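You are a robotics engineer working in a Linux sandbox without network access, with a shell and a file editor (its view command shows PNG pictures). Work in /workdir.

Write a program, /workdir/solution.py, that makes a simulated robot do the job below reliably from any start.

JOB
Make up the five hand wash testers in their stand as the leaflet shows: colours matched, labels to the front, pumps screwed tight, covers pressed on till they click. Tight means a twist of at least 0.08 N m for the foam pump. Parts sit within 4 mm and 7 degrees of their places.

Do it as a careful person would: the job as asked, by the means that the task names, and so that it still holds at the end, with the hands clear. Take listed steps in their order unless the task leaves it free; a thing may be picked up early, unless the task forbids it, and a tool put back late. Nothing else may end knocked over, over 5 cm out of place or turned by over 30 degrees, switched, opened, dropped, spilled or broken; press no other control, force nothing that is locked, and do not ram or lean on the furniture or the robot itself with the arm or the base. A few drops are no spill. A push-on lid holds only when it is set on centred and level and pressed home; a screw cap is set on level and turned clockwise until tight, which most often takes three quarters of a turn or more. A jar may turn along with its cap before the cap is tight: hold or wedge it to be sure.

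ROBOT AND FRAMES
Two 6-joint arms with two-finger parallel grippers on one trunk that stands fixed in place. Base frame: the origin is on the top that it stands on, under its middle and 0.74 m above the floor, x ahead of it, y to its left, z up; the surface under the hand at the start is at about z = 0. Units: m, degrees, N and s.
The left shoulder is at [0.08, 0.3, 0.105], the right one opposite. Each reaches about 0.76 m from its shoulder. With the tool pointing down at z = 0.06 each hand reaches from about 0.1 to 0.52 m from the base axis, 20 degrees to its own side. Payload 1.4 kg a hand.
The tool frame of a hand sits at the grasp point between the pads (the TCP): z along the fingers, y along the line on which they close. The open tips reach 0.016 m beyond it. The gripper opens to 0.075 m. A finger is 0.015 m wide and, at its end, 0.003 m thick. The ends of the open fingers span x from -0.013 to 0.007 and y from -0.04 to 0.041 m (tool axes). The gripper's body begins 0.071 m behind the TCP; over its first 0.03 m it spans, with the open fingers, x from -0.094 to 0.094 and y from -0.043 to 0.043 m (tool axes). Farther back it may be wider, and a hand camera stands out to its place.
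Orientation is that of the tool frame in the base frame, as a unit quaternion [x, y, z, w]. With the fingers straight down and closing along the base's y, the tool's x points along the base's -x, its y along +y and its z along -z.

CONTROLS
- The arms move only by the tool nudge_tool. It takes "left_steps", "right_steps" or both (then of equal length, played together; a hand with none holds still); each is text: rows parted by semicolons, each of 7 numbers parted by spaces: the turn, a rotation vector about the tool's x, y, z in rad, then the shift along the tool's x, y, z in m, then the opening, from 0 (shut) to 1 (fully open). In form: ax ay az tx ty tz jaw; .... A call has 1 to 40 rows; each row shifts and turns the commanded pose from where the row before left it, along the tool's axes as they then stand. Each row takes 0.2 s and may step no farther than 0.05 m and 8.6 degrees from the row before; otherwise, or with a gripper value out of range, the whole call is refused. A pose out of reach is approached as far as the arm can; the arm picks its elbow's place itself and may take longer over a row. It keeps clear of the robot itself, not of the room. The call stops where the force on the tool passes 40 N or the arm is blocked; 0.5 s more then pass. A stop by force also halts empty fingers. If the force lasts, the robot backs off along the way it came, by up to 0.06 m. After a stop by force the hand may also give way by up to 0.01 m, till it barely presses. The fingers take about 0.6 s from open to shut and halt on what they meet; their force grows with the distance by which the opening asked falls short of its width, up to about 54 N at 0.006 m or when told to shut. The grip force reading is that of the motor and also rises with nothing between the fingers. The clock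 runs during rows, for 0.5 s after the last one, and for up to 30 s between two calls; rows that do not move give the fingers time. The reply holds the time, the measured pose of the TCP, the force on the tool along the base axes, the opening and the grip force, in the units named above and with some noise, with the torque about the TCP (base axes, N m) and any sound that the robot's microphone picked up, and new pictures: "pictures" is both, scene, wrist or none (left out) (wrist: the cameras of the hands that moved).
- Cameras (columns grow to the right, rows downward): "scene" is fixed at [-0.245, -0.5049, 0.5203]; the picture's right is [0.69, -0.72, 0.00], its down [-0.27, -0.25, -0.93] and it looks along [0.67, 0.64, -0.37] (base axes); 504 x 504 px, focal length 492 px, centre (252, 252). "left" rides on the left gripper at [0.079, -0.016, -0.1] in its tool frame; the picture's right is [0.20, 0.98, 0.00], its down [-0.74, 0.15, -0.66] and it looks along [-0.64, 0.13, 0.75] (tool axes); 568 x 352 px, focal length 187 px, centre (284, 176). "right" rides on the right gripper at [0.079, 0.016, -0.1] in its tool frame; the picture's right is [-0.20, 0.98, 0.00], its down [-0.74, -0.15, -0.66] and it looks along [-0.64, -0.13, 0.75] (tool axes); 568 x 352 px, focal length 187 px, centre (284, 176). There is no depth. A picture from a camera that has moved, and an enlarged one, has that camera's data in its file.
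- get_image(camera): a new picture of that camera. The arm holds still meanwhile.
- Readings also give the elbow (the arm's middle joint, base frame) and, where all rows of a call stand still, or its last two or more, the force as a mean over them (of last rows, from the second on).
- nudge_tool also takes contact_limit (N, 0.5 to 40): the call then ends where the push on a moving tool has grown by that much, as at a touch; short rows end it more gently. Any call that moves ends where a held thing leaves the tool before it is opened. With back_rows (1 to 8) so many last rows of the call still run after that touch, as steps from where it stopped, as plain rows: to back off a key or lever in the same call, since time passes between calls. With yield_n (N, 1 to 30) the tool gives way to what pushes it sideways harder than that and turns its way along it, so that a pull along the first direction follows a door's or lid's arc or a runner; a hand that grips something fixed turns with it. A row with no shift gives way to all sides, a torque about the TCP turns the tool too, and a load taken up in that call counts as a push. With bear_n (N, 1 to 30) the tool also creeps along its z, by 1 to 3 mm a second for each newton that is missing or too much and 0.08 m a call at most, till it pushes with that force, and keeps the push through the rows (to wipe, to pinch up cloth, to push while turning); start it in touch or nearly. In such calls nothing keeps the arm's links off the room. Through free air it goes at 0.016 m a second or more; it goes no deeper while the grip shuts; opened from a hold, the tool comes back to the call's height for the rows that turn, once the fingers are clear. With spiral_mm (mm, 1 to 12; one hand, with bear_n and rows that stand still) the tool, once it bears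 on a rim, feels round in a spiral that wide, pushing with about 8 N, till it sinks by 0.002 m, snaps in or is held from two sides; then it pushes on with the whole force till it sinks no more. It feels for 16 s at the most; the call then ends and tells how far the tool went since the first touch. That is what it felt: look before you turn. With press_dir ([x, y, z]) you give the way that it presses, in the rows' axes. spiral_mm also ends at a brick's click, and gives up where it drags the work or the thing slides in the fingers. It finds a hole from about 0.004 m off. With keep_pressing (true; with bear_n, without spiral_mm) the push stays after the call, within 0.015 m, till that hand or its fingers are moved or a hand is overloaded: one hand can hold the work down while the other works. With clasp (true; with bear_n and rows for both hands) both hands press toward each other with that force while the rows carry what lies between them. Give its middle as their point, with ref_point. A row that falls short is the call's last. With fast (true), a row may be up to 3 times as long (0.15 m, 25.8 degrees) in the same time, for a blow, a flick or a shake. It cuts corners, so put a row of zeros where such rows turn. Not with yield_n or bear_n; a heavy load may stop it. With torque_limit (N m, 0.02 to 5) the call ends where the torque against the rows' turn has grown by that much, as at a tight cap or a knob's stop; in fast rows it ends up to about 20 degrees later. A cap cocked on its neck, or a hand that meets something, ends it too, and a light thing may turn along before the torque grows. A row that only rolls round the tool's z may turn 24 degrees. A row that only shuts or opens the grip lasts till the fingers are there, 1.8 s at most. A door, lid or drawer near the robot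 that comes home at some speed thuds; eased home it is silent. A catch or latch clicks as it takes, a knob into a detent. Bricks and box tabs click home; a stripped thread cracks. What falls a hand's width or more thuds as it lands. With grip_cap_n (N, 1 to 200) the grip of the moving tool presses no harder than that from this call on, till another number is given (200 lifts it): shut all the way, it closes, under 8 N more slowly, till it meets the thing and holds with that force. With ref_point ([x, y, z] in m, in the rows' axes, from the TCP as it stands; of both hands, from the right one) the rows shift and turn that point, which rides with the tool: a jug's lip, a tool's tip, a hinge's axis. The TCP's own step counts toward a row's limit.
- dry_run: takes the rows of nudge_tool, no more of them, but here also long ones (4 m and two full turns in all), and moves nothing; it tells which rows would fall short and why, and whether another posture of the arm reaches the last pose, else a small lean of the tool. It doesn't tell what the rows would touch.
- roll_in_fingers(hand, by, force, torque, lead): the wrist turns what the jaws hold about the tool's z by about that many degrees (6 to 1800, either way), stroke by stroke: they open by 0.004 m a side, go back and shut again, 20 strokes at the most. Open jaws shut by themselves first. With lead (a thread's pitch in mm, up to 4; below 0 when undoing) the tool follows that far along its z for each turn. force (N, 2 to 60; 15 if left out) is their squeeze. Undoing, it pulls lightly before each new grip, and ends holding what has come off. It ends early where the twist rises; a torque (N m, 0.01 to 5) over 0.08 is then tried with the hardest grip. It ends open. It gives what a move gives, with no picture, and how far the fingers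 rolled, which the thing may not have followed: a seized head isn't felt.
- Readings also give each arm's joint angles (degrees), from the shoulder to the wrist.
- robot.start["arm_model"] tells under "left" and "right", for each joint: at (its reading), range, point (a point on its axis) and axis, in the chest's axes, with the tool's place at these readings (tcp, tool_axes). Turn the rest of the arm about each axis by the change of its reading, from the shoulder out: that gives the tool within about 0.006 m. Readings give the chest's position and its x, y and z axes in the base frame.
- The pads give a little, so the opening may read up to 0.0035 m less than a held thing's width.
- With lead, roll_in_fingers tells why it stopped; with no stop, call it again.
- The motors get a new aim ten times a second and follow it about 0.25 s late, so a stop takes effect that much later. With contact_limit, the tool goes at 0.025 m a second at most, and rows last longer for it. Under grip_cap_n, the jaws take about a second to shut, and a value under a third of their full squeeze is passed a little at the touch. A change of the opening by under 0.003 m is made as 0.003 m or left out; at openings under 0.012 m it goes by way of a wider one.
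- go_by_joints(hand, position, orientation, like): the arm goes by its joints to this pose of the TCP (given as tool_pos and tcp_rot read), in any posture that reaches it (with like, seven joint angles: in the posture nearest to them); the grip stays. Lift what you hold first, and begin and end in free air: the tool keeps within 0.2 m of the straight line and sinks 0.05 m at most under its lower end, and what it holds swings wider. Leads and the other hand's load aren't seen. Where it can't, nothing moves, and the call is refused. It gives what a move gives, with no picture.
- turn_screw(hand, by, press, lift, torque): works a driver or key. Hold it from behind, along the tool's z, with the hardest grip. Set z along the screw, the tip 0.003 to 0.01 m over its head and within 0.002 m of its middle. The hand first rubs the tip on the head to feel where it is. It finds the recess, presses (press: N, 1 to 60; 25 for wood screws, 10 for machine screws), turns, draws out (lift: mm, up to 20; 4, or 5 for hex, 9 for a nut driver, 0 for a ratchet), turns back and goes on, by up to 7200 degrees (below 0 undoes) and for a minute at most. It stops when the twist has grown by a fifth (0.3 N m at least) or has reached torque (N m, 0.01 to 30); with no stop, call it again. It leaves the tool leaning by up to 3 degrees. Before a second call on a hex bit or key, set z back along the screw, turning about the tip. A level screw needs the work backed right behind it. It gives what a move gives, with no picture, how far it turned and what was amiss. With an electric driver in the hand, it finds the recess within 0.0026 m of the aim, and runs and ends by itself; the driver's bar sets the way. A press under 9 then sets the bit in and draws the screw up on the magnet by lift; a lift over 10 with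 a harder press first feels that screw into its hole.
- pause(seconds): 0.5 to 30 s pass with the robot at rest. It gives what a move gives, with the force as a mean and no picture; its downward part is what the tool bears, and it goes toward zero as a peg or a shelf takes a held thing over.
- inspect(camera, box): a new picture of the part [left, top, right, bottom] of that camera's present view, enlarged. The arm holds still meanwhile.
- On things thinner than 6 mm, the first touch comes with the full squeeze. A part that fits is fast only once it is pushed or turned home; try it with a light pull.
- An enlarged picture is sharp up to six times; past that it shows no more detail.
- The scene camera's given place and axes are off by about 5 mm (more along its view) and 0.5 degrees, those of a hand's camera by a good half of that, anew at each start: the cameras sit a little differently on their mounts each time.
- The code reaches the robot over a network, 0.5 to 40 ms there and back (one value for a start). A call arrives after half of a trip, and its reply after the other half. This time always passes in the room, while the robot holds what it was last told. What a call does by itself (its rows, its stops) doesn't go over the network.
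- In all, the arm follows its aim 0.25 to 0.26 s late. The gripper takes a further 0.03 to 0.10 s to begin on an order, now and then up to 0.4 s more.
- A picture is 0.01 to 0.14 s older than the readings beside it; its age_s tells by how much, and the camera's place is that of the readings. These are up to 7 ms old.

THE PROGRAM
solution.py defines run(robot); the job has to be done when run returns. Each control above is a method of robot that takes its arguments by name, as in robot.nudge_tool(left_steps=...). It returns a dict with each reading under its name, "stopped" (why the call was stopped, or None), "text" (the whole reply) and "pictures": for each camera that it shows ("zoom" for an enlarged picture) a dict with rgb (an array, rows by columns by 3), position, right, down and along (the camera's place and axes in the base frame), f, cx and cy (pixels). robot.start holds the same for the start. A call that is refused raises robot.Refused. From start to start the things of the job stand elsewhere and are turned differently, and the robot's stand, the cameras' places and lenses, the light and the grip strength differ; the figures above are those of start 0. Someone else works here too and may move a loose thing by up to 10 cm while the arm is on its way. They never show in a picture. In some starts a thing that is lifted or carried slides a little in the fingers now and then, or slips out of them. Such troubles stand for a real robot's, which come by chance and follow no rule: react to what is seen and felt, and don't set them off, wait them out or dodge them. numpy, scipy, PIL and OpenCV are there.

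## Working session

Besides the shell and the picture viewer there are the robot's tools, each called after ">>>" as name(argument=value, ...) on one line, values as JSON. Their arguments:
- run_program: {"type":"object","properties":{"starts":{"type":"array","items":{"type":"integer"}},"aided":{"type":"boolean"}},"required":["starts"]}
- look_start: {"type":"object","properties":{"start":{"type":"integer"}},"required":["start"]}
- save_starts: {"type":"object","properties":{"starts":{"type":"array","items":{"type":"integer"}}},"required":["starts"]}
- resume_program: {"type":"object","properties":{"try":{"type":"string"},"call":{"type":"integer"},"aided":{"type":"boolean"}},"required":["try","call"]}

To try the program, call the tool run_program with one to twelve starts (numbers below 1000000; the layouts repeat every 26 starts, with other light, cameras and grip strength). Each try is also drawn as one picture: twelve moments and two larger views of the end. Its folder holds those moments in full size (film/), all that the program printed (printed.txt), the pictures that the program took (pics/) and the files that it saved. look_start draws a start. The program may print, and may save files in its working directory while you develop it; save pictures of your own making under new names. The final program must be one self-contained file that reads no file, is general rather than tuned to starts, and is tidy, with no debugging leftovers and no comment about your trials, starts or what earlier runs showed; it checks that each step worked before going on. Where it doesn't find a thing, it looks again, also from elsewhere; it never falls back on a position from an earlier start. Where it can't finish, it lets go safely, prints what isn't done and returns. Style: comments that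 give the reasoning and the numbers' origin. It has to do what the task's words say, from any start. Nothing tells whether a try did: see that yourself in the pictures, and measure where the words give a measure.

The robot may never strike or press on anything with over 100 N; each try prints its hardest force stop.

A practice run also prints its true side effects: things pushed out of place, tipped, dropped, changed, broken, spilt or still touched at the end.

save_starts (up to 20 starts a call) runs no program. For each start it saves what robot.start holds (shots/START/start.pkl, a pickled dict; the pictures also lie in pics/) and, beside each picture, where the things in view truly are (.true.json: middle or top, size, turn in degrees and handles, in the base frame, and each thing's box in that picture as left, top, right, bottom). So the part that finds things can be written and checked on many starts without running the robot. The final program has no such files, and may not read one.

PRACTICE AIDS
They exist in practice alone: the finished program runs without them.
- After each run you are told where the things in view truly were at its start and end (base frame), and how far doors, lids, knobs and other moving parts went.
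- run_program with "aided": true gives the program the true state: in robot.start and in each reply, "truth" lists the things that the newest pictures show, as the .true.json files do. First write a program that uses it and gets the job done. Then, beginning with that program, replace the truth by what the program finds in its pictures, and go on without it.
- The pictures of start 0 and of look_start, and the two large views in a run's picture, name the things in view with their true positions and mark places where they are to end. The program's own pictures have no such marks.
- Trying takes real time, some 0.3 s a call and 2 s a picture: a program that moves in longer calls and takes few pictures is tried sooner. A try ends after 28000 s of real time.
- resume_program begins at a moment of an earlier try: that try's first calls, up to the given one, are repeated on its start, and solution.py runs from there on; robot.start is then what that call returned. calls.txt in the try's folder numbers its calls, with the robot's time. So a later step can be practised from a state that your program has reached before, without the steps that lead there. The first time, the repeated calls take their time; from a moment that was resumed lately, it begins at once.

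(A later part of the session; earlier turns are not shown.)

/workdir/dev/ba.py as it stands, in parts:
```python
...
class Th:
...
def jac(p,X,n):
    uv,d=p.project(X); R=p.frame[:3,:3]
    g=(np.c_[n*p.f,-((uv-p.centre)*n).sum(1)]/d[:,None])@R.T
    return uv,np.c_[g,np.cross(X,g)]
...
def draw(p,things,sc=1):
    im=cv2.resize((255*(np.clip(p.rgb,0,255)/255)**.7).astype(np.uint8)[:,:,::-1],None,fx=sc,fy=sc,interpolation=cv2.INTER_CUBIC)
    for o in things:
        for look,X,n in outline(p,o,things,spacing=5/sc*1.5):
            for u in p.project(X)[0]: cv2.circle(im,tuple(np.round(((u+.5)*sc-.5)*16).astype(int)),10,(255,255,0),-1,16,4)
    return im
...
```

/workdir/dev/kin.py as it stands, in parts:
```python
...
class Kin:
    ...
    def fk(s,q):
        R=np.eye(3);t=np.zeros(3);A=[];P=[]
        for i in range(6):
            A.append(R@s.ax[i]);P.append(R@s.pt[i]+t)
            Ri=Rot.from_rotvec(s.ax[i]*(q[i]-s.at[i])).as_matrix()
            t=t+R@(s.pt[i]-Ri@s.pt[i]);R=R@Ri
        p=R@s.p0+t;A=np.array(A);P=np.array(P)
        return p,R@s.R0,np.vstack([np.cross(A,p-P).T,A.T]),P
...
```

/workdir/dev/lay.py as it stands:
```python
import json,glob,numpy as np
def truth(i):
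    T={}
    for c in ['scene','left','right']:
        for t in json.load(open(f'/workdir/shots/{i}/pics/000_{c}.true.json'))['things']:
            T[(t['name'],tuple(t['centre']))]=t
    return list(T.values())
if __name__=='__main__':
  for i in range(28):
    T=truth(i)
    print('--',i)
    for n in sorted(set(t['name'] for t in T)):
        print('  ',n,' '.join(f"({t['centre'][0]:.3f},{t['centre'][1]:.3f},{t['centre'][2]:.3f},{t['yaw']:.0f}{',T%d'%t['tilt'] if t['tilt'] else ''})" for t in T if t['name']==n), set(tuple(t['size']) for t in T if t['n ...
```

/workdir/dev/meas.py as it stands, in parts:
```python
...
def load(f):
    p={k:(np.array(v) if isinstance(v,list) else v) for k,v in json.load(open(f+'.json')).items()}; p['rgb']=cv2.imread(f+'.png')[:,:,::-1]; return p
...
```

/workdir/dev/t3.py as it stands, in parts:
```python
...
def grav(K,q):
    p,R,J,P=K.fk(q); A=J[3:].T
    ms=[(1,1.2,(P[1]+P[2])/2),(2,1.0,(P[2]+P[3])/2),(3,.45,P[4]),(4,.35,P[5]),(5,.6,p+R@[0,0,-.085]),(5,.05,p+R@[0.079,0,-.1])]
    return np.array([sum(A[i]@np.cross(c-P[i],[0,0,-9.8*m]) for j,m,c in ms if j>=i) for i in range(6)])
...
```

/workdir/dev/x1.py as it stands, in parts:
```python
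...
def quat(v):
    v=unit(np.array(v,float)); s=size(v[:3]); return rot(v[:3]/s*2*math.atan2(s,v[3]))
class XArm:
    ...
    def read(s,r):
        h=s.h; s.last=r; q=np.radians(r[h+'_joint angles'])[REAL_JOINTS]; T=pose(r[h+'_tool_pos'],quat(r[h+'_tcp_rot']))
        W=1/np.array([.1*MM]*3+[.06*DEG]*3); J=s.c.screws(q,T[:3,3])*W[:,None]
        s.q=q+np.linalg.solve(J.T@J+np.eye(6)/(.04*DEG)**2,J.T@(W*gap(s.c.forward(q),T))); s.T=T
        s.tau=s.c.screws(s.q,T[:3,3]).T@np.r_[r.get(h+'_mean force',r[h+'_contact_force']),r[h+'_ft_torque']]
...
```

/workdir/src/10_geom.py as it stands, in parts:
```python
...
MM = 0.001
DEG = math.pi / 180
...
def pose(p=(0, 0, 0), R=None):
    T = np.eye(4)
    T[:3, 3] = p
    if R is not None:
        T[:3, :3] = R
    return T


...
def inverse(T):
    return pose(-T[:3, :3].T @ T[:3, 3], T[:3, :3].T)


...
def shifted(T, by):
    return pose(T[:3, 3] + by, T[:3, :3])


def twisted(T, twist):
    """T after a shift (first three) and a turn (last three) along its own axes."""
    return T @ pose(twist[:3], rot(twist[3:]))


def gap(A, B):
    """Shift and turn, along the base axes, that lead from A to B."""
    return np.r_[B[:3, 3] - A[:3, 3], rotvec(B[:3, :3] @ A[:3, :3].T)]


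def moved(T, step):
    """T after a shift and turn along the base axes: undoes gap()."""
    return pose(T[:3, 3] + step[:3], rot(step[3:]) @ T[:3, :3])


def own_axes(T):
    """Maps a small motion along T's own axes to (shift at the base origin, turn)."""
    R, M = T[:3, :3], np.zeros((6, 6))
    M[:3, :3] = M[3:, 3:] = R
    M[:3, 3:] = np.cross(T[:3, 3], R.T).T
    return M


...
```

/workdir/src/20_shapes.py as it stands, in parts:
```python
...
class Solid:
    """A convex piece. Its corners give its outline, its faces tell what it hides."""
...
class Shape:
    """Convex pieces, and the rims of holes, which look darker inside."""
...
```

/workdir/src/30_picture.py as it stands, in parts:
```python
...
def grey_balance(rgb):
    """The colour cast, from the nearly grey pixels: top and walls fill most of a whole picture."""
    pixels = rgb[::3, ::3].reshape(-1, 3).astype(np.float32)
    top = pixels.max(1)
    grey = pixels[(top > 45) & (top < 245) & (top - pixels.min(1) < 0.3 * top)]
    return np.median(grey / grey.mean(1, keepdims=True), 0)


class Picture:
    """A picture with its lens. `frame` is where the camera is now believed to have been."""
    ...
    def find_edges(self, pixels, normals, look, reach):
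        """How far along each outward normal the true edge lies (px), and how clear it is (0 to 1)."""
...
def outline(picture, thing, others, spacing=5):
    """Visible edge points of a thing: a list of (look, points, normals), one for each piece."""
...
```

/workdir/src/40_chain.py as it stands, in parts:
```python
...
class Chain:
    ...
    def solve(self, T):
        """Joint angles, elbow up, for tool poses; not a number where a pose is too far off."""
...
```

View /workdir/start0/pics/000_scene.png

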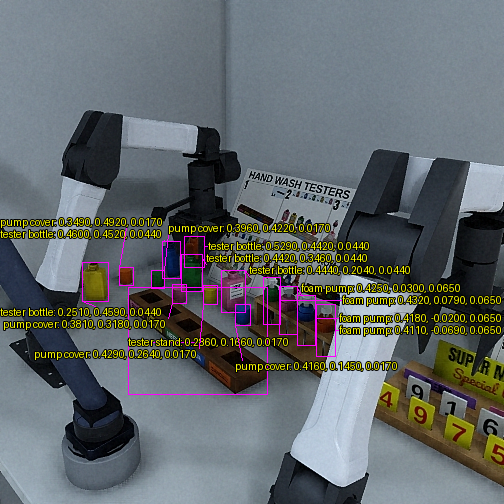

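```bash
cd /workdir && ls start0/pics shots/0 shots/0/pics runs && cat shots/0/pics/000_scene.true.json | head -c 2500; echo; cat dev/t5.py dev/m4.py; python3 -c "
import pickle
s=pickle.load(open('shots/0/start.pkl','rb'))
print(s.keys()); print(s['arm_model']['left']); print(s['text'][:1500])"
```

```text
runs:
002_start1
004_start6
005_start5
006_start3
006_start6
006_start9
007_start0
008_start0
009_start8

shots/0:
pics
start.pkl

shots/0/pics:
000_left.json
000_left.png
000_left.true.json
000_right.json
000_right.png
000_right.true.json
000_scene.json
000_scene.png
000_scene.true.json

start0/pics:
000_left.json
000_left.png
000_right.json
000_right.png
000_scene.json
000_scene.png
{"time_s": 0.0, "things": [{"name": "tester stand", "centre": [0.286, 0.166, 0.017], "size": [0.39, 0.07, 0.034], "yaw": -97.0, "tilt": 0, "foot_top_z": [0.0, 0.034], "box": [128, 287, 267, 394]}, {"name": "tester bottle", "centre": [0.444, 0.204, 0.044], "size": [0.046, 0.032, 0.087], "yaw": -13.0, "tilt": 0, "foot_top_z": [0.0, 0.087], "box": [221, 270, 245, 312]}, {"name": "tester bottle", "centre": [0.251, 0.459, 0.044], "size": [0.046, 0.032, 0.087], "yaw": 131.0, "tilt": 0, "foot_top_z": [0.0, 0.087], "box": [82, 262, 108, 301]}, {"name": "tester bottle", "centre": [0.442, 0.346, 0.044], "size": [0.046, 0.032, 0.087], "yaw": 136.0, "tilt": 0, "foot_top_z": [0.0, 0.087], "box": [181, 254, 202, 291]}, {"name": "tester bottle", "centre": [0.46, 0.452, 0.044], "size": [0.046, 0.032, 0.087], "yaw": 71.0, "tilt": 0, "foot_top_z": [0.0, 0.087], "box": [162, 241, 180, 278]}, {"name": "tester bottle", "centre": [0.529, 0.442, 0.044], "size": [0.046, 0.032, 0.087], "yaw": -170.0, "tilt": 0, "foot_top_z": [0.0, 0.087], "box": [184, 236, 204, 267]}, {"name": "foam pump", "centre": [0.425, 0.03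, 0.065], "size": [0.033, 0.033, 0.102], "yaw": -98.0, "tilt": 0, "foot_top_z": [0.014, 0.116], "box": [279, 286, 297, 334]}, {"name": "pump cover", "centre": [0.381, 0.318, 0.017], "size": [0.032, 0.031, 0.034], "yaw": 85.0, "tilt": 0, "foot_top_z": [0.0, 0.034], "box": [172, 284, 186, 303]}, {"name": "foam pump", "centre": [0.405, -0.119, 0.065], "size": [0.033, 0.033, 0.102], "yaw": -48.0, "tilt": 0, "foot_top_z": [0.014, 0.116]}, {"name": "pump cover", "centre": [0.429, 0.264, 0.017], "size": [0.032, 0.031, 0.034], "yaw": 111.0, "tilt": 0, "foot_top_z": [0.0, 0.034], "box": [203, 285, 217, 304]}, {"name": "foam pump", "centre": [0.432, 0.079, 0.065], "size": [0.033, 0.033, 0.102], "yaw": 2.0, "tilt": 0, "foot_top_z": [0.014, 0.116], "box": [263, 277, 280, 324]}, {"name": "pump cover", "centre": [0.396, 0.422, 0.017], "size": [0.032, 0.031, 0.034], "yaw": 76.0, "tilt": 0, "foot_top_z": [0.0, 0.034], "box": [151, 270, 164, 288]}, {"name": "foam pump", "centre": [0.418, -0.02, 0.065], "size": [0.033, 0.033, 0.102], "yaw": 52.0, "tilt": 0, "foot_top_z": [0.014, 0.116], "box": [297, 295, 315, 345]}, {"name": "pump cover", "centre": [0.416, 0.145, 0.017], "size": [0.032, 0.031, 0.034], "yaw": 96.0, "tilt": 0, "foot_top_z": [0.0, 0.034], "box": [235, 304, 250, 325]}, {"name": "foam pump", "centre": [0.411, -0.069, 0.065], "size": [0.033, 0.033, 0.102], "yaw": 102.0, "tilt": 0,
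exec(open('/workdir/dev/t3.py').read().split('for st in T:')[0])
for st in T:
  s=pickle.load(open(f'shots/{st}/start.pkl','rb'))
  for h in ('left','right'):
    K=Kin(s['arm_model'][h],np.array(s['chest position'])); V=[v for v in T[st] if v[0]==h]
    G=[grav(K,v[4]) for v in V]
    def tool(x,q,g,T0): return moved(pose(*K.fk(q+x[:6]*DEG+x[12:18]*DEG*g)[:2])@inverse(pose(*K.fk(q)[:2]))@T0,np.r_[x[18:21]*MM,0,0,0])
    def res(x,raw=False):
        out=[]
        for v,g in zip(V,G):
            cam=twisted(tool(x,v[4],g,v[1])@inverse(v[1])@v[2],np.r_[x[6:9]*MM,x[9:12]*DEG]); e=gap(cam,v[3]); out.append(np.r_[e[:3]/MM,e[3:]/DEG])
        if raw: return np.array(out)
        return np.r_[(np.array(out)/[.5,.5,.5,.15,.15,.15]).ravel(),x/np.array([3]*6+[3]*3+[.3]*3+[.3]*6+[30]*3)]
    x=least_squares(res,np.zeros(21),loss='soft_l1').x; e=res(x,True)
    T0=pose(*K.fk(K.at)[:2]); g0=gap(T0,tool(x,K.at,grav(K,K.at),T0))
    print(st,h[0],'res',np.median(np.abs(e),0)*1.48,'off',x[:6],'k',x[13:17],'shift',x[18:],'\n     at start',g0[:3]/MM,g0[3:]/DEG,'mount',x[6:12])
    if (st,h) in((6,'right'),(3,'right')):
        qp=K.at
        for v,ee in list(zip(V,e))[:12]:
            print('       ',np.linalg.solve(K.fk(v[4])[2],np.r_[ee[:3]*MM+np.cross(ee[3:]*DEG,v[1][:3,3]-v[2][:3,3]),ee[3:]*DEG])/DEG,np.round((v[4]-qp)/DEG),np.round(v[4]/DEG)); qp=v[4]
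from meas import *
from lay import truth
import pickle
out=[]
for i in (5,0,15,18,6,11,4,13):
    s=pickle.load(open(f'shots/{i}/start.pkl','rb')); 
    U,V=np.meshgrid(0.7-np.arange(700)/500,0.8-np.arange(450)/500); X=np.stack([V,U,0*U],-1); ims=[]
    for c in ('scene','left','right'):
        p=s['pictures'][c]; d=X-p['position']; z=np.maximum(d@p['along'],1e-3)
        ims.append(cv2.remap(np.ascontiguousarray(p['rgb']),(p['cx']-.5+p['f']*(d@p['right'])/z).astype('f4'),(p['cy']-.5+p['f']*(d@p['down'])/z).astype('f4'),cv2.INTER_LINEAR))
    im=np.where(ims[0].sum(2,keepdims=True)>0,ims[0],np.maximum(ims[1],ims[2]))
    im=(255*(im/255.)**.7).astype(np.uint8)[:,:,::-1].copy()
    for k in range(-7,8):
        cv2.line(im,(350-50*k,0),(350-50*k,8),(0,0,255));cv2.line(im,(0,400-50*k),(8,400-50*k),(0,0,255)); cv2.putText(im,str(k),(350-50*k,20),0,.4,(0,0,255));cv2.putText(im,str(k),(10,400-50*k),0,.4,(0,0,255))
    for t in truth(i): cv2.circle(im,(int(350-500*t['centre'][1]),int(400-500*t['centre'][0])),3,(255,255,0),-1)
    cv2.putText(im,str(i),(660,440),0,.8,(0,0,255),2)
    out.append(im[:,:620] if 0 else im)
cv2.imwrite('dev/m.png',np.vstack([np.hstack(out[k:k+2]) for k in (0,2,4,6)]))
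dict_keys(['stopped', 'text', 'time', 'left_tool_pos', 'left_tcp_rot', 'left_contact_force', 'left_ft_torque', 'left_width', 'left_grip_force', 'left_joint angles', 'left_elbow', 'right_tool_pos', 'right_tcp_rot', 'right_contact_force', 'right_ft_torque', 'right_width', 'right_grip_force', 'right_joint angles', 'right_elbow', 'chest position', 'chest axes', 'pictures', 'arm_model'])
{'at': [0.55, 25.32, 0.0, 74.04, 81.57, 89.43, 0.55], 'range': [[-148.0, 173.0], [-88.0, 118.0], [0.0, 0.0], [2.0, 175.0], [-88.0, 88.0], [2.0, 178.0], [-118.0, 118.0]], 'point': [[0.06, 0.3, -0.0409], [0.08, 0.2998, 0.0], [0.08, 0.2998, 0.0], [0.1929, 0.2987, 0.2387], [0.4444, 0.2963, 0.258], [0.4827, 0.2959, 0.1834], [0.4426, 0.296, 0.1488]], 'axis': [[0.0, 0.0, -1.0], [0.0097, 1.0, 0.0], [0.0, 0.0, 0.0], [0.0097, 1.0, 0.0], [0.0097, 1.0, 0.0], [0.9998, -0.0097, -0.0161], [0.0162, 0.0098, 0.9998]], 'slides': [False, False, False, False, False, False, False], 'tcp': [0.3965, 0.2947, 0.0185], 'tool_axes': [[-0.9999, 0.0, 0.0162], [-0.0001, 1.0, -0.0098], [-0.0162, -0.0098, -0.9998]]}
time: 0.0
left_tool_pos: [0.3965, 0.2946, 0.1235]
left_tcp_rot: [0.0, 1.0, -0.005, -0.008]
left_contact_force: [-0.1, -0.2, -0.6]
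left_ft_torque: [0.03, 0.03, -0.02]
left_width: 0.0749
left_grip_force: 0.0
left_joint angles: [0.6, 25.3, 0.0, 74.0, 81.6, 89.4, 0.6]
left_elbow: [0.193, 0.2991, 0.344]
right_tool_pos: [0.3959, -0.2953, 0.1283]
right_tcp_rot: [0.002, 1.0, 0.004, -0.014]
right_contact_force: [0.4, 0.3, 1.3]
right_ft_torque: [-0.01, 0.01, 0.0]
right_width: 0.0749
right_grip_force: 0.0
right_joint angles: [0.5, 26.0, 0.0, 72.0, 83.6, 89.5, 0.7]
right_elbow: [0.1959, -0.2989, 0.3419]
chest position: [-0.0002, 0.0001, 0.105]
chest axes: [[1.0, 0.0, 0.0], [0.0, 1.0, 0.0], [0.0, 0.0, 1.0]]
```

```bash
cd /workdir && python3 - <<'E'
import sys; sys.path.insert(0,'dev')
from lay import truth
for i in range(26):
    T=truth(i)
    def f(n): return ' '.join(f"({t['centre'][0]*100:.0f},{t['centre'][1]*100:.0f}{',%d'%t['yaw'] if n!='pump cover' else ''}{',T%d'%t['tilt'] if t['tilt'] else ''})" for t in T if t['name']==n and (n!='foam pump' or t['tilt']))
    print(i,'S',f('tester stand'),'R',f('pump rack'),'B',f('tester bottle'),'C',f('pump cover'),'L',f('foam pump'))
print(set(t['name'] for t in truth(0)))
E
```

```text
0 S (29,17,-97) R  B (44,20,-13) (25,46,131) (44,35,136) (46,45,71) (53,44,-170) C (38,32) (43,26) (40,42) (42,14) (35,49) L 
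1 S (32,5,-91) R  B (50,12,-78) (50,30,12) (24,23,2) (51,22,94) (42,-0,155) C (44,23) (43,16) (43,30) (43,9) (33,39) L (51,-26,-121,T106)
2 S (24,10,-93) R  B (53,36,148) (42,9,-129) (48,-20,-22) (44,36,-85) (42,16,29) C (33,23) (36,15) (40,23) (32,6) (34,33) L (41,-27,-173,T106)
3 S (20,7,-90) R  B (36,17,-175) (37,37,177) (22,-22,-145) (48,38,-154) (35,30,166) C (34,23) (32,12) (27,27) (27,-1) (29,33) L 
4 S (25,9,-97) R  B (26,-16,-173) (20,36,74) (36,3,-50) (44,26,76) (46,16,156) C (36,23) (44,10) (38,34) (40,15) (50,38) L (47,-21,53,T106)
5 S (22,17,-82) R  B (32,3,-83) (41,48,136) (42,21,159) (39,40,122) (26,41,110) C (39,31) (36,24) (33,33) (34,18) (32,50) L (41,-17,-126,T106)
6 S (23,5,-83) R  B (22,36,-32) (32,42,29) (50,-24,16) (42,19,158) (46,35,171) C (44,12) (33,14) (44,26) (34,7) (32,34) L (38,-29,-133,T106)
7 S (25,13,-97) R  B (34,5,-94) (44,24,81) (19,37,-9) (45,37,176) C (38,27) (45,14) (30,40) (37,15) (38,34) L 
8 S (30,9,-95) R  B (52,15,-98) (51,38,-173) (48,9,3) (50,25,-102) (30,34,10) C (40,22) (41,14) (38,35) (39,8) (44,34) L (50,-27,-122,T92)
9 S (15,3,-95) R  B (36,19,-78) (37,38,106) (26,-2,34) (52,37,-10) (17,33,-73) C (26,23) (26,15) (35,28) (25,9) (30,37) L (36,-25,138,T106)
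10 S (34,7,-90) R  B (50,8,-169) (41,37,-2) (23,2,11) (52,20,-115) (48,37,-137) C (46,24) (46,15) (34,32) (44,4) (28,36) L 
11 S (30,14,-88) R  B (44,41,119) (19,40,112) (16,6,40) (55,40,121) (46,28,83) C (38,26) (47,16) (40,32) (41,10) (27,45) L (45,-21,134,T106)
12 S (31,8,-86) R  B (60,39,-131) (34,36,57) (51,11,34) (49,31,-1) (51,19,-65) C (40,22) (45,17) (51,26) (40,9) (39,28) L 
13 S (29,6,-78) R  B (56,34,144) (42,41,-84) (49,20,112) (49,31,90) (26,36,-14) C (40,23) (40,12) (39,30) (43,5) (35,38) L (51,8,62,T106)
14 S (20,4,-91) R  B (42,32,-78) (24,38,112) (41,12,-87) (49,38,133) (40,24,37) C (28,23) (28,17) (32,29) (33,10) (35,38) L (36,-26,34,T106)
15 S (22,17,-92) R  B (31,6,136) (42,39,-28) (35,15,-6) (41,30,118) (17,42,89) C (34,33) (34,26) (32,39) (35,20) (36,46) L (38,-18,-155,T93)
16 S (24,9,-104) R  B (48,9,16) (45,33,-100) (22,-23,-146) (53,33,143) (44,25,144) C (41,19) (36,22) (36,33) (37,5) (29,36) L 
17 S (23,7,-89) R  B (41,14,115) (22,37,110) (32,10,145) (39,32,-170) (40,26,-83) C (24,30) (32,17) (32,27) (36,3) (35,39) L 
18 S (22,16,-85) R  B (34,45,31) (49,46,127) (42,25,-56) (39,34,-40) (16,42,65) C (30,33) (35,15) (35,21) L 
19 S (29,12,-90) R  B (20,8,-124) (24,35,-80) (47,11,135) (34,42,180) (57,34,48) C (41,21) (38,16) (42,28) (42,5) (39,38) L (44,-28,-87,T100)
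20 S (30,4,-92) R  B (50,23,36) (52,32,-30) (29,33,-29) (52,12,32) (35,41,178) C (41,21) (38,16) (38,30) (41,10) (46,37) L (47,-26,-152,T106)
21 S (26,7,-97) R  B (46,37,151) (47,29,-81) (38,4,20) (54,34,-141) (46,7,11) C (40,22) (35,16) (46,19) (36,10) (30,31) L 
22 S (20,4,-80) R  B (41,15,-102) (48,38,-34) (31,-2,-49) (40,33,-34) (41,23,-135) C (28,29) (30,17) (33,22) (34,9) (24,39) L 
23 S (20,6,93) R  B (33,14,-89) (47,37,-158) (34,8,-83) (8,10,59) (36,26,-82) C (23,30) (28,22) (30,27) (28,10) (37,33) L 
24 S (28,7,-90) R  B (16,7,131) (53,33,-71) (36,-15,-52) (45,27,-166) (49,20,-103) C (36,23) (35,5) (33,32) (41,9) (31,38) L (46,-22,143,T106)
25 S (28,12,-90) R  B (37,8,49) (44,35,23) (14,16,-72) (63,38,29) (19,32,26) C (44,28) (45,15) (35,32) (38,20) (46,42) L 
{'tester bottle', 'foam pump', 'pump cover', 'tester stand'}
```

```bash
cd /workdir && cat dev/t3.py | head -14; cat dev/t6.py; python3 - <<'E'
import pickle,cv2,numpy as np
ims=[]
for i,h in ((0,'left'),(3,'right'),(7,'left'),(12,'right')):
    s=pickle.load(open(f'shots/{i}/start.pkl','rb')); p=s['pictures'][h]
    ims.append((255*(p['rgb']/255.)**.6).astype(np.uint8)[:,:,::-1])
print({k:v for k,v in p.items() if k!='rgb'})
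cv2.imwrite('dev/m.png',np.vstack([np.hstack(ims[:2]),np.hstack(ims[2:])]))
E
ls runs/008_start0/pics | head -40
```

```text
exec(open('/workdir/dev/ba.py').read())
from kin import Kin
from scipy.optimize import least_squares
np.set_printoptions(precision=2,suppress=True,linewidth=160)
T=pickle.load(open('dev/t2.pkl','rb'))
def grav(K,q):
    p,R,J,P=K.fk(q); A=J[3:].T
    ms=[(1,1.2,(P[1]+P[2])/2),(2,1.0,(P[2]+P[3])/2),(3,.45,P[4]),(4,.35,P[5]),(5,.6,p+R@[0,0,-.085]),(5,.05,p+R@[0.079,0,-.1])]
    return np.array([sum(A[i]@np.cross(c-P[i],[0,0,-9.8*m]) for j,m,c in ms if j>=i) for i in range(6)])
for st in T:
  s=pickle.load(open(f'shots/{st}/start.pkl','rb'))
  for h in ('left','right'):
    K=Kin(s['arm_model'][h],np.array(s['chest position'])); V=[v for v in T[st] if v[0]==h]
    G=[grav(K,v[4]) for v in V]
exec(open('/workdir/dev/t3.py').read().split('for st in T:')[0])
from scipy.spatial.transform import Rotation as Rot
for st in (3,6,9):
  s,log=pickle.load(open(f'runs/006_start{st}/log.pkl','rb'))
  for h in ('left','right'):
    K=Kin(s['arm_model'][h],np.array(s['chest position'])); qp=K.at; L=[];Dq=[];G=[];E=[]
    for hh,pc,Rc,r in log:
        if hh!=h: continue
        q=np.radians(np.array(r[h+'_joint angles'])[[0,1,3,4,5,6]]); qm,_=K.ik(np.array(r[h+'_tool_pos']),Rot.from_quat(r[h+'_tcp_rot']).as_matrix(),q); qc,_=K.ik(pc,Rc,q)
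        L.append((qc-qm)/DEG);Dq.append(qm-qp);G.append(grav(K,q));qp=qm;E.append((pc-r[h+'_tool_pos'])/MM)
    L=np.array(L);Dq=np.array(Dq);G=np.array(G)
    c=[np.linalg.lstsq(np.c_[np.ones(len(L)),np.sign(Dq[:,j])],L[:,j],rcond=None)[0] for j in range(6)]
    print(st,h[0],'mean',np.array(c)[:,0],'dir',np.array(c)[:,1],'rest',np.array([np.std(L[:,j]-c[j][0]-c[j][1]*np.sign(Dq[:,j])) for j in range(6)]),'xyz',np.mean(E,0),np.std(E,0))
    if st==9 and h=='left':
        for l,d in list(zip(L,Dq))[:12]: print('    ',l,np.round(d/DEG))
{'position': array([ 0.3226, -0.2796,  0.2211]), 'right': array([0.2029, 0.9791, 0.0079]), 'down': array([ 0.7516, -0.1609,  0.6397]), 'along': array([ 0.6277, -0.1238, -0.7685]), 'f': 186.6, 'cx': 284.0, 'cy': 176.0, 'age_s': 0.044}
000_left.json
000_left.png
000_right.json
000_right.png
000_scene.json
000_scene.png
005_left.json
005_left.png
006_zoom.json
006_zoom.png
007_left.json
007_left.png
008_zoom.json
008_zoom.png
009_left.json
009_left.png
011_zoom.json
011_zoom.png
014_left.json
014_left.png
015_zoom.json
015_zoom.png
016_left.json
016_left.png
017_zoom.json
017_zoom.png
018_left.json
018_left.png
020_zoom.json
020_zoom.png
022_left.json
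022_left.png
023_zoom.json
023_zoom.png
024_left.json
024_left.png
026_zoom.json
026_zoom.png
027_left.json
027_left.png
```

View /workdir/dev/m.png

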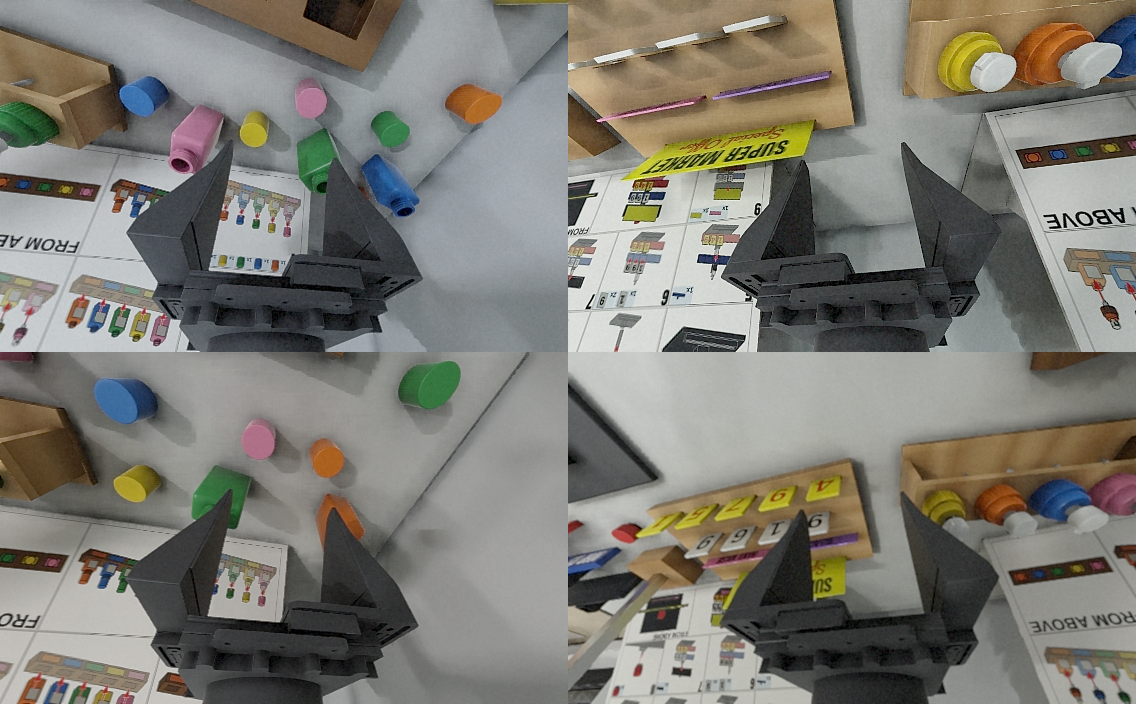

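```bash
cd /workdir && cat > dev/t8.py <<'E'
exec(open('/workdir/dev/t3.py').read().split('for st in T:')[0])
for useb in (0,1):
 for st in T:
  s=pickle.load(open(f'shots/{st}/start.pkl','rb'))
  for h in ('left','right'):
    K=Kin(s['arm_model'][h],np.array(s['chest position'])); V=[v for v in T[st] if v[0]==h]
    G=[grav(K,v[4]) for v in V]; Q=np.array([K.at]+[v[4] for v in V]); S=[];cur=np.zeros(6)
    for d in np.diff(Q,axis=0): cur=np.clip(cur+d/(.25*DEG),-1,1); S.append(cur)
    def tool(x,q,g,sg,T0): return moved(pose(*K.fk(q+x[:6]*DEG+x[12:18]*DEG*g-useb*x[21:27]*DEG*sg)[:2])@inverse(pose(*K.fk(q)[:2]))@T0,np.r_[x[18:21]*MM,0,0,0])
    def res(x,raw=False):
        out=[]
        for v,g,sg in zip(V,G,S):
            cam=twisted(tool(x,v[4],g,sg,v[1])@inverse(v[1])@v[2],np.r_[x[6:9]*MM,x[9:12]*DEG]); e=gap(cam,v[3]); out.append(np.r_[e[:3]/MM,e[3:]/DEG])
        if raw: return np.array(out)
        return np.r_[(np.array(out)/[.5,.5,.5,.15,.15,.15]).ravel(),x/np.array([3]*6+[3]*3+[.3]*3+[.3]*6+[30]*3+[.5]*6)]
    x=least_squares(res,np.zeros(27),loss='soft_l1').x; e=res(x,True)
    print(useb,st,h[0],len(V),'res',np.median(np.abs(e),0)*1.48,'k',x[13:17],'b',x[21:])
E
python3 dev/t8.py
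cat > dev/t9.py <<'E'
exec(open('/workdir/dev/ba.py').read()); exec(open('/workdir/dev/x1.py').read().split('class XArm')[0])
np.set_printoptions(precision=2,suppress=True,linewidth=160)
F0=dict(z0=16,xb0=-5,t0=2.5,xb1=-19,t1=7.5,xb2=-52,t2=15,t3=23,gap=0)
def fing(d,w):
    g=type('G',(),d); S=[]
    for sg in(1,-1):
        def sec(z,xb,t): return [(x,sg*(w*500+g.gap+y),z) for x,y in((7,0),(7,t),(xb,0),(xb,min(t,2)))]
        L=[sec(g.z0,g.xb0,g.t0),sec(-14,g.xb1,g.t1),sec(-37,g.xb2,g.t2)]
        S+=[Solid('dark',np.array(a+b)*MM) for a,b in zip(L,L[1:])]
    return Shape(S)
P=[]
for i in range(28):
  s=pickle.load(open(f'shots/{i}/start.pkl','rb'))
  for h in('left','right'):
    p=Picture(s['pictures'][h],h,grey_balance(s['pictures'][h]['rgb'])); T=pose(s[h+'_tool_pos'],quat(s[h+'_tcp_rot'])); p.frame=p.told=inverse(T)@p.told; p.w=s[h+'_width']; p.x=np.zeros(6); P.append(p)
print('nominal',[np.array([p.told[:3,3]/MM for p in P[k::2]]).std(0) for k in(0,1)],P[0].told[:3,3]/MM,P[1].told[:3,3]/MM, np.std([p.f for p in P]))
o=Th();o.frame=np.eye(4);o.colour=None
def meas(p,d,reach):
    o.shape=fing(d,p.w); E=outline(p,o,[],3); X=np.vstack([e[1] for e in E]);n=np.vstack([e[2] for e in E]); m=X[:,2]>-.036; X=X[m];n=n[m]
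    uv,J=jac(p,X,n); r,c=p.find_edges(uv,n,'dark',reach); m=c>.35; return X[m],n[m],r[m],-J[m]@own_axes(p.frame)
d=dict(F0)
for p in P:
    for reach in(14,10,6,4,3):
        X,n,r,J=meas(p,d,reach); x=np.zeros(6); Pi=np.diag([1/.0035**2]*3+[1/(.3*DEG)**2]*3)
        for it in range(5):
            w=.1/(1+((r-J@x)/max(.7,reach/5))**2); x=np.linalg.solve((J.T*w)@J+Pi,(J.T*w)@r-Pi@p.x)
        p.x+=x; p.frame=twisted(p.told,p.x)
D=np.array([(p.frame[:3,3]-p.told[:3,3])/MM for p in P]); print('mount mean',D[::2].mean(0),D[1::2].mean(0),'sd',D.std(0))
M=[meas(p,d,4) for p in P]; X=np.vstack([m[0] for m in M])/MM; r=np.hstack([m[2] for m in M])
for nm,sel in(('front',X[:,0]>6.9),('back',X[:,0]<-4)):
    print(nm,[(z,round(float(np.median(r[sel&(abs(X[:,2]-z)<3)])),2)) for z in range(-33,17,6) if (sel&(abs(X[:,2]-z)<3)).any()])
ims=[]
for p in P[:4]:
    o.shape=fing(d,p.w); ims.append(draw(p,[o],3)[330:850,400:1300])
cv2.imwrite('dev/m.png',np.vstack([np.hstack(ims[:2]),np.hstack(ims[2:])]))
E
python3 dev/t9.py
```

```text
0 3 l 17 res [0.38 0.79 0.48 0.21 0.18 0.18] k [-0.01  0.04  0.16  0.25] b [0. 0. 0. 0. 0. 0.]
0 3 r 22 res [0.24 0.41 0.44 0.14 0.1  0.29] k [ 0.07 -0.01  0.05  0.23] b [0. 0. 0. 0. 0. 0.]
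0 6 l 20 res [0.58 0.61 0.34 0.15 0.18 0.23] k [ 0.03 -0.06  0.01  0.18] b [0. 0. 0. 0. 0. 0.]
0 6 r 18 res [0.5  1.68 1.35 0.3  0.23 0.3 ] k [0.1  0.01 0.07 1.66] b [0. 0. 0. 0. 0. 0.]
0 9 l 20 res [0.32 0.61 0.5  0.16 0.14 0.25] k [0.   0.03 0.32 0.21] b [0. 0. 0. 0. 0. 0.]
0 9 r 19 res [0.69 0.44 0.52 0.15 0.17 0.17] k [0.13 0.22 0.15 0.57] b [0. 0. 0. 0. 0. 0.]
1 3 l 17 res [0.26 0.37 0.4  0.14 0.17 0.04] k [-0.02  0.12  0.09  0.05] b [ 0.16 -0.01  0.05  0.07  0.14  0.05]
1 3 r 22 res [0.3  0.25 0.56 0.12 0.09 0.14] k [ 0.07  0.    0.08 -0.  ] b [0.14 0.06 0.03 0.   0.1  0.04]
1 6 l 20 res [0.46 0.38 0.53 0.15 0.17 0.08] k [ 0.01 -0.04 -0.05  0.23] b [0.14 0.02 0.01 0.06 0.07 0.16]
1 6 r 18 res [0.75 0.86 1.11 0.23 0.17 0.21] k [0.11 0.12 0.03 0.53] b [0.19 0.13 0.1  0.09 0.22 0.11]
1 9 l 20 res [0.45 0.59 0.51 0.15 0.1  0.16] k [0.03 0.07 0.25 0.12] b [0.12 0.06 0.03 0.03 0.11 0.11]
1 9 r 19 res [0.67 0.25 0.52 0.17 0.09 0.1 ] k [0.14 0.19 0.15 0.17] b [ 0.14  0.03  0.    0.01  0.1  -0.02]
nominal [array([0.54, 0.51, 0.18]), array([0.35, 0.48, 0.2 ])] [  78.52  -16.91 -100.69] [ 78.77  15.89 -99.21] 2.842170943040401e-14
mount mean [ 0.17 -0.1  -0.34] [ 0.34  0.14 -1.13] sd [2.13 1.44 1.11]
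front [(-33, 2.01), (-27, 1.14), (-21, 0.52), (-15, -0.05), (-9, -0.47), (-3, -0.63), (3, -0.66), (9, -0.75), (15, -1.27)]
back [(-33, -2.57), (-27, -1.07), (-21, 0.21), (-15, 1.72), (-9, 1.74), (-3, 1.36), (3, 0.85), (9, 0.22), (15, -0.29)]
```

View /workdir/dev/m.png

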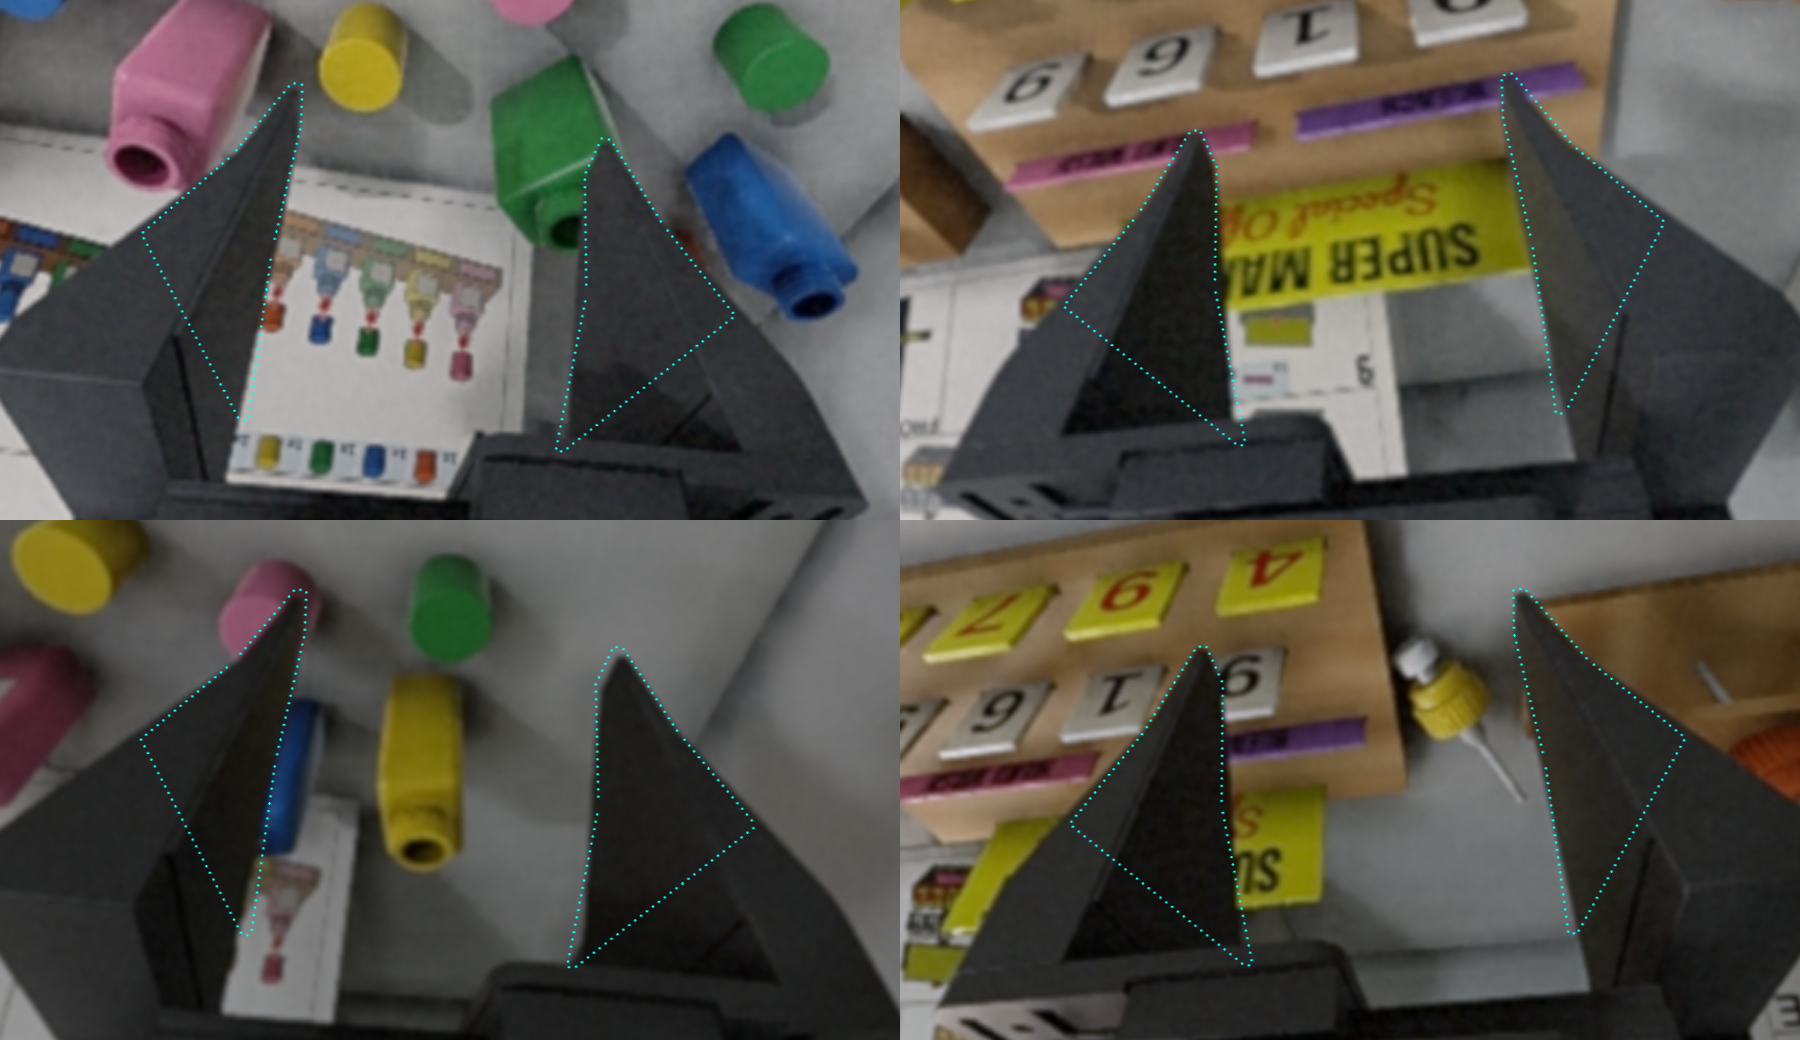

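```bash
cd /workdir && cat > dev/t10.py <<'E'
src=open('/workdir/dev/t9.py').read(); exec(src.split('d=dict(F0)')[0])
d=dict(F0,xb1=-30,t0=2,t1=7,t2=16)
def fit(p,sched):
    for reach in sched:
        X,n,r,J=meas(p,d,reach); x=np.zeros(6); Pi=np.diag([1/.0035**2]*3+[1/(.3*DEG)**2]*3)
        for it in range(5):
            w=.1/(1+((r-J@x)/max(.7,reach/5))**2); x=np.linalg.solve((J.T*w)@J+Pi,(J.T*w)@r-Pi@p.x)
        p.x+=x; p.frame=twisted(p.told,p.x)
for it in range(5):
    for p in P: fit(p,(14,10,6,4,3) if it==0 else (4,3))
    mean=np.mean([(p.frame[:3,3]-p.told[:3,3]) for p in P],0)
    for p in P: p.frame=shifted(p.frame,-mean)
    M=[meas(p,d,4) for p in P]; X=np.vstack([m[0] for m in M])/MM; r=np.hstack([m[2] for m in M]); n=np.vstack([m[1] for m in M])
    A=[]
    for p,m in zip(P,M):
        Xm=m[0]/MM; g=jac(p,m[0],m[1])[1][:,:3]*MM; z=Xm[:,2]; sg=np.sign(Xm[:,1]); hat=[np.interp(z,[-37,-14,16],e) for e in([0,0,1],[0,1,0],[1,0,0])]
        front=(Xm[:,0]>6.9)&(np.abs(Xm[:,1])-p.w*500>1); back=Xm[:,0]<-3
        A.append(np.c_[g[:,2]*hat[0],np.array([g[:,0]*h*back for h in hat]).T,np.array([g[:,1]*sg*h*front for h in hat]).T])
    A=np.vstack(A); w=1/(1+(r/.7)**2); x=np.linalg.solve((A.T*w)@A+np.eye(7)*5,(A.T*w)@r)
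    for k,v in zip(('z0','xb0','xb1','xb2','t0','t1','t2'),x): d[k]=round(d[k]+v,2)
    print(mean/MM,d,np.median(np.abs(r)))
for p in P: fit(p,(3,3))
D=np.array([(p.frame[:3,3]-p.told[:3,3])/MM for p in P]); print('sd',D.std(0),np.median([np.median(np.abs(meas(p,d,3)[2])) for p in P]))
E
python3 dev/t10.py
```

```text
nominal [array([0.54, 0.51, 0.18]), array([0.35, 0.48, 0.2 ])] [  78.52  -16.91 -100.69] [ 78.77  15.89 -99.21] 2.842170943040401e-14
[-0.77 -0.01  0.98] {'z0': np.float64(15.2), 'xb0': np.float64(-5.47), 't0': np.float64(1.78), 'xb1': np.float64(-28.04), 't1': np.float64(7.14), 'xb2': np.float64(-48.4), 't2': np.float64(16.88), 't3': 23, 'gap': 0} 0.7570711099925234
[-0.29 -0.02  0.72] {'z0': np.float64(14.77), 'xb0': np.float64(-5.8), 't0': np.float64(1.74), 'xb1': np.float64(-27.56), 't1': np.float64(7.16), 'xb2': np.float64(-45.15), 't2': np.float64(16.93), 't3': 23, 'gap': 0} 0.27099466822622914
[-0.13 -0.02  0.39] {'z0': np.float64(14.52), 'xb0': np.float64(-6.0), 't0': np.float64(1.74), 'xb1': np.float64(-27.49), 't1': np.float64(7.14), 'xb2': np.float64(-43.84), 't2': np.float64(16.92), 't3': 23, 'gap': 0} 0.22923217792231296
[-0.05 -0.02  0.18] {'z0': np.float64(14.39), 'xb0': np.float64(-6.1), 't0': np.float64(1.74), 'xb1': np.float64(-27.48), 't1': np.float64(7.12), 'xb2': np.float64(-43.35), 't2': np.float64(16.91), 't3': 23, 'gap': 0} 0.21133224299634829
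[-0.03 -0.02  0.1 ] {'z0': np.float64(14.32), 'xb0': np.float64(-6.18), 't0': np.float64(1.75), 'xb1': np.float64(-27.47), 't1': np.float64(7.11), 'xb2': np.float64(-43.11), 't2': np.float64(16.9), 't3': 23, 'gap': 0} 0.21300237551082363
sd [2.4  1.47 2.04] 0.2129850424720573
```

```bash
cd /workdir && cat > dev/t11.py <<'E'
exec(open('/workdir/dev/ba.py').read())
import sys
s,log=pickle.load(open('runs/006_start3/log.pkl','rb'))
ims=[]
for h,pc,Rc,r in log:
    for c,p in r['pictures'].items():
        ims.append((h,c,p['rgb']))
print([(k,h,c) for k,(h,c,_) in enumerate(ims)][:60:6],len(ims))
R=[im for h,c,im in ims if im.shape[0]==352 and h=='right']
sel=R[0:18:2]
sel=[(255*(im/255.)**.6).astype(np.uint8)[:,:,::-1] for im in sel]
cv2.imwrite('dev/m.png',np.vstack([np.hstack(sel[k:k+3]) for k in (0,3,6)]))
E
python3 dev/t11.py
```

```text
[(0, 'scene', 'scene'), (6, 'left', 'left'), (12, 'left', 'left'), (18, 'left', 'left'), (24, 'left', 'left'), (30, 'right', 'right'), (36, 'right', 'right'), (42, 'right', 'right')] 48
```

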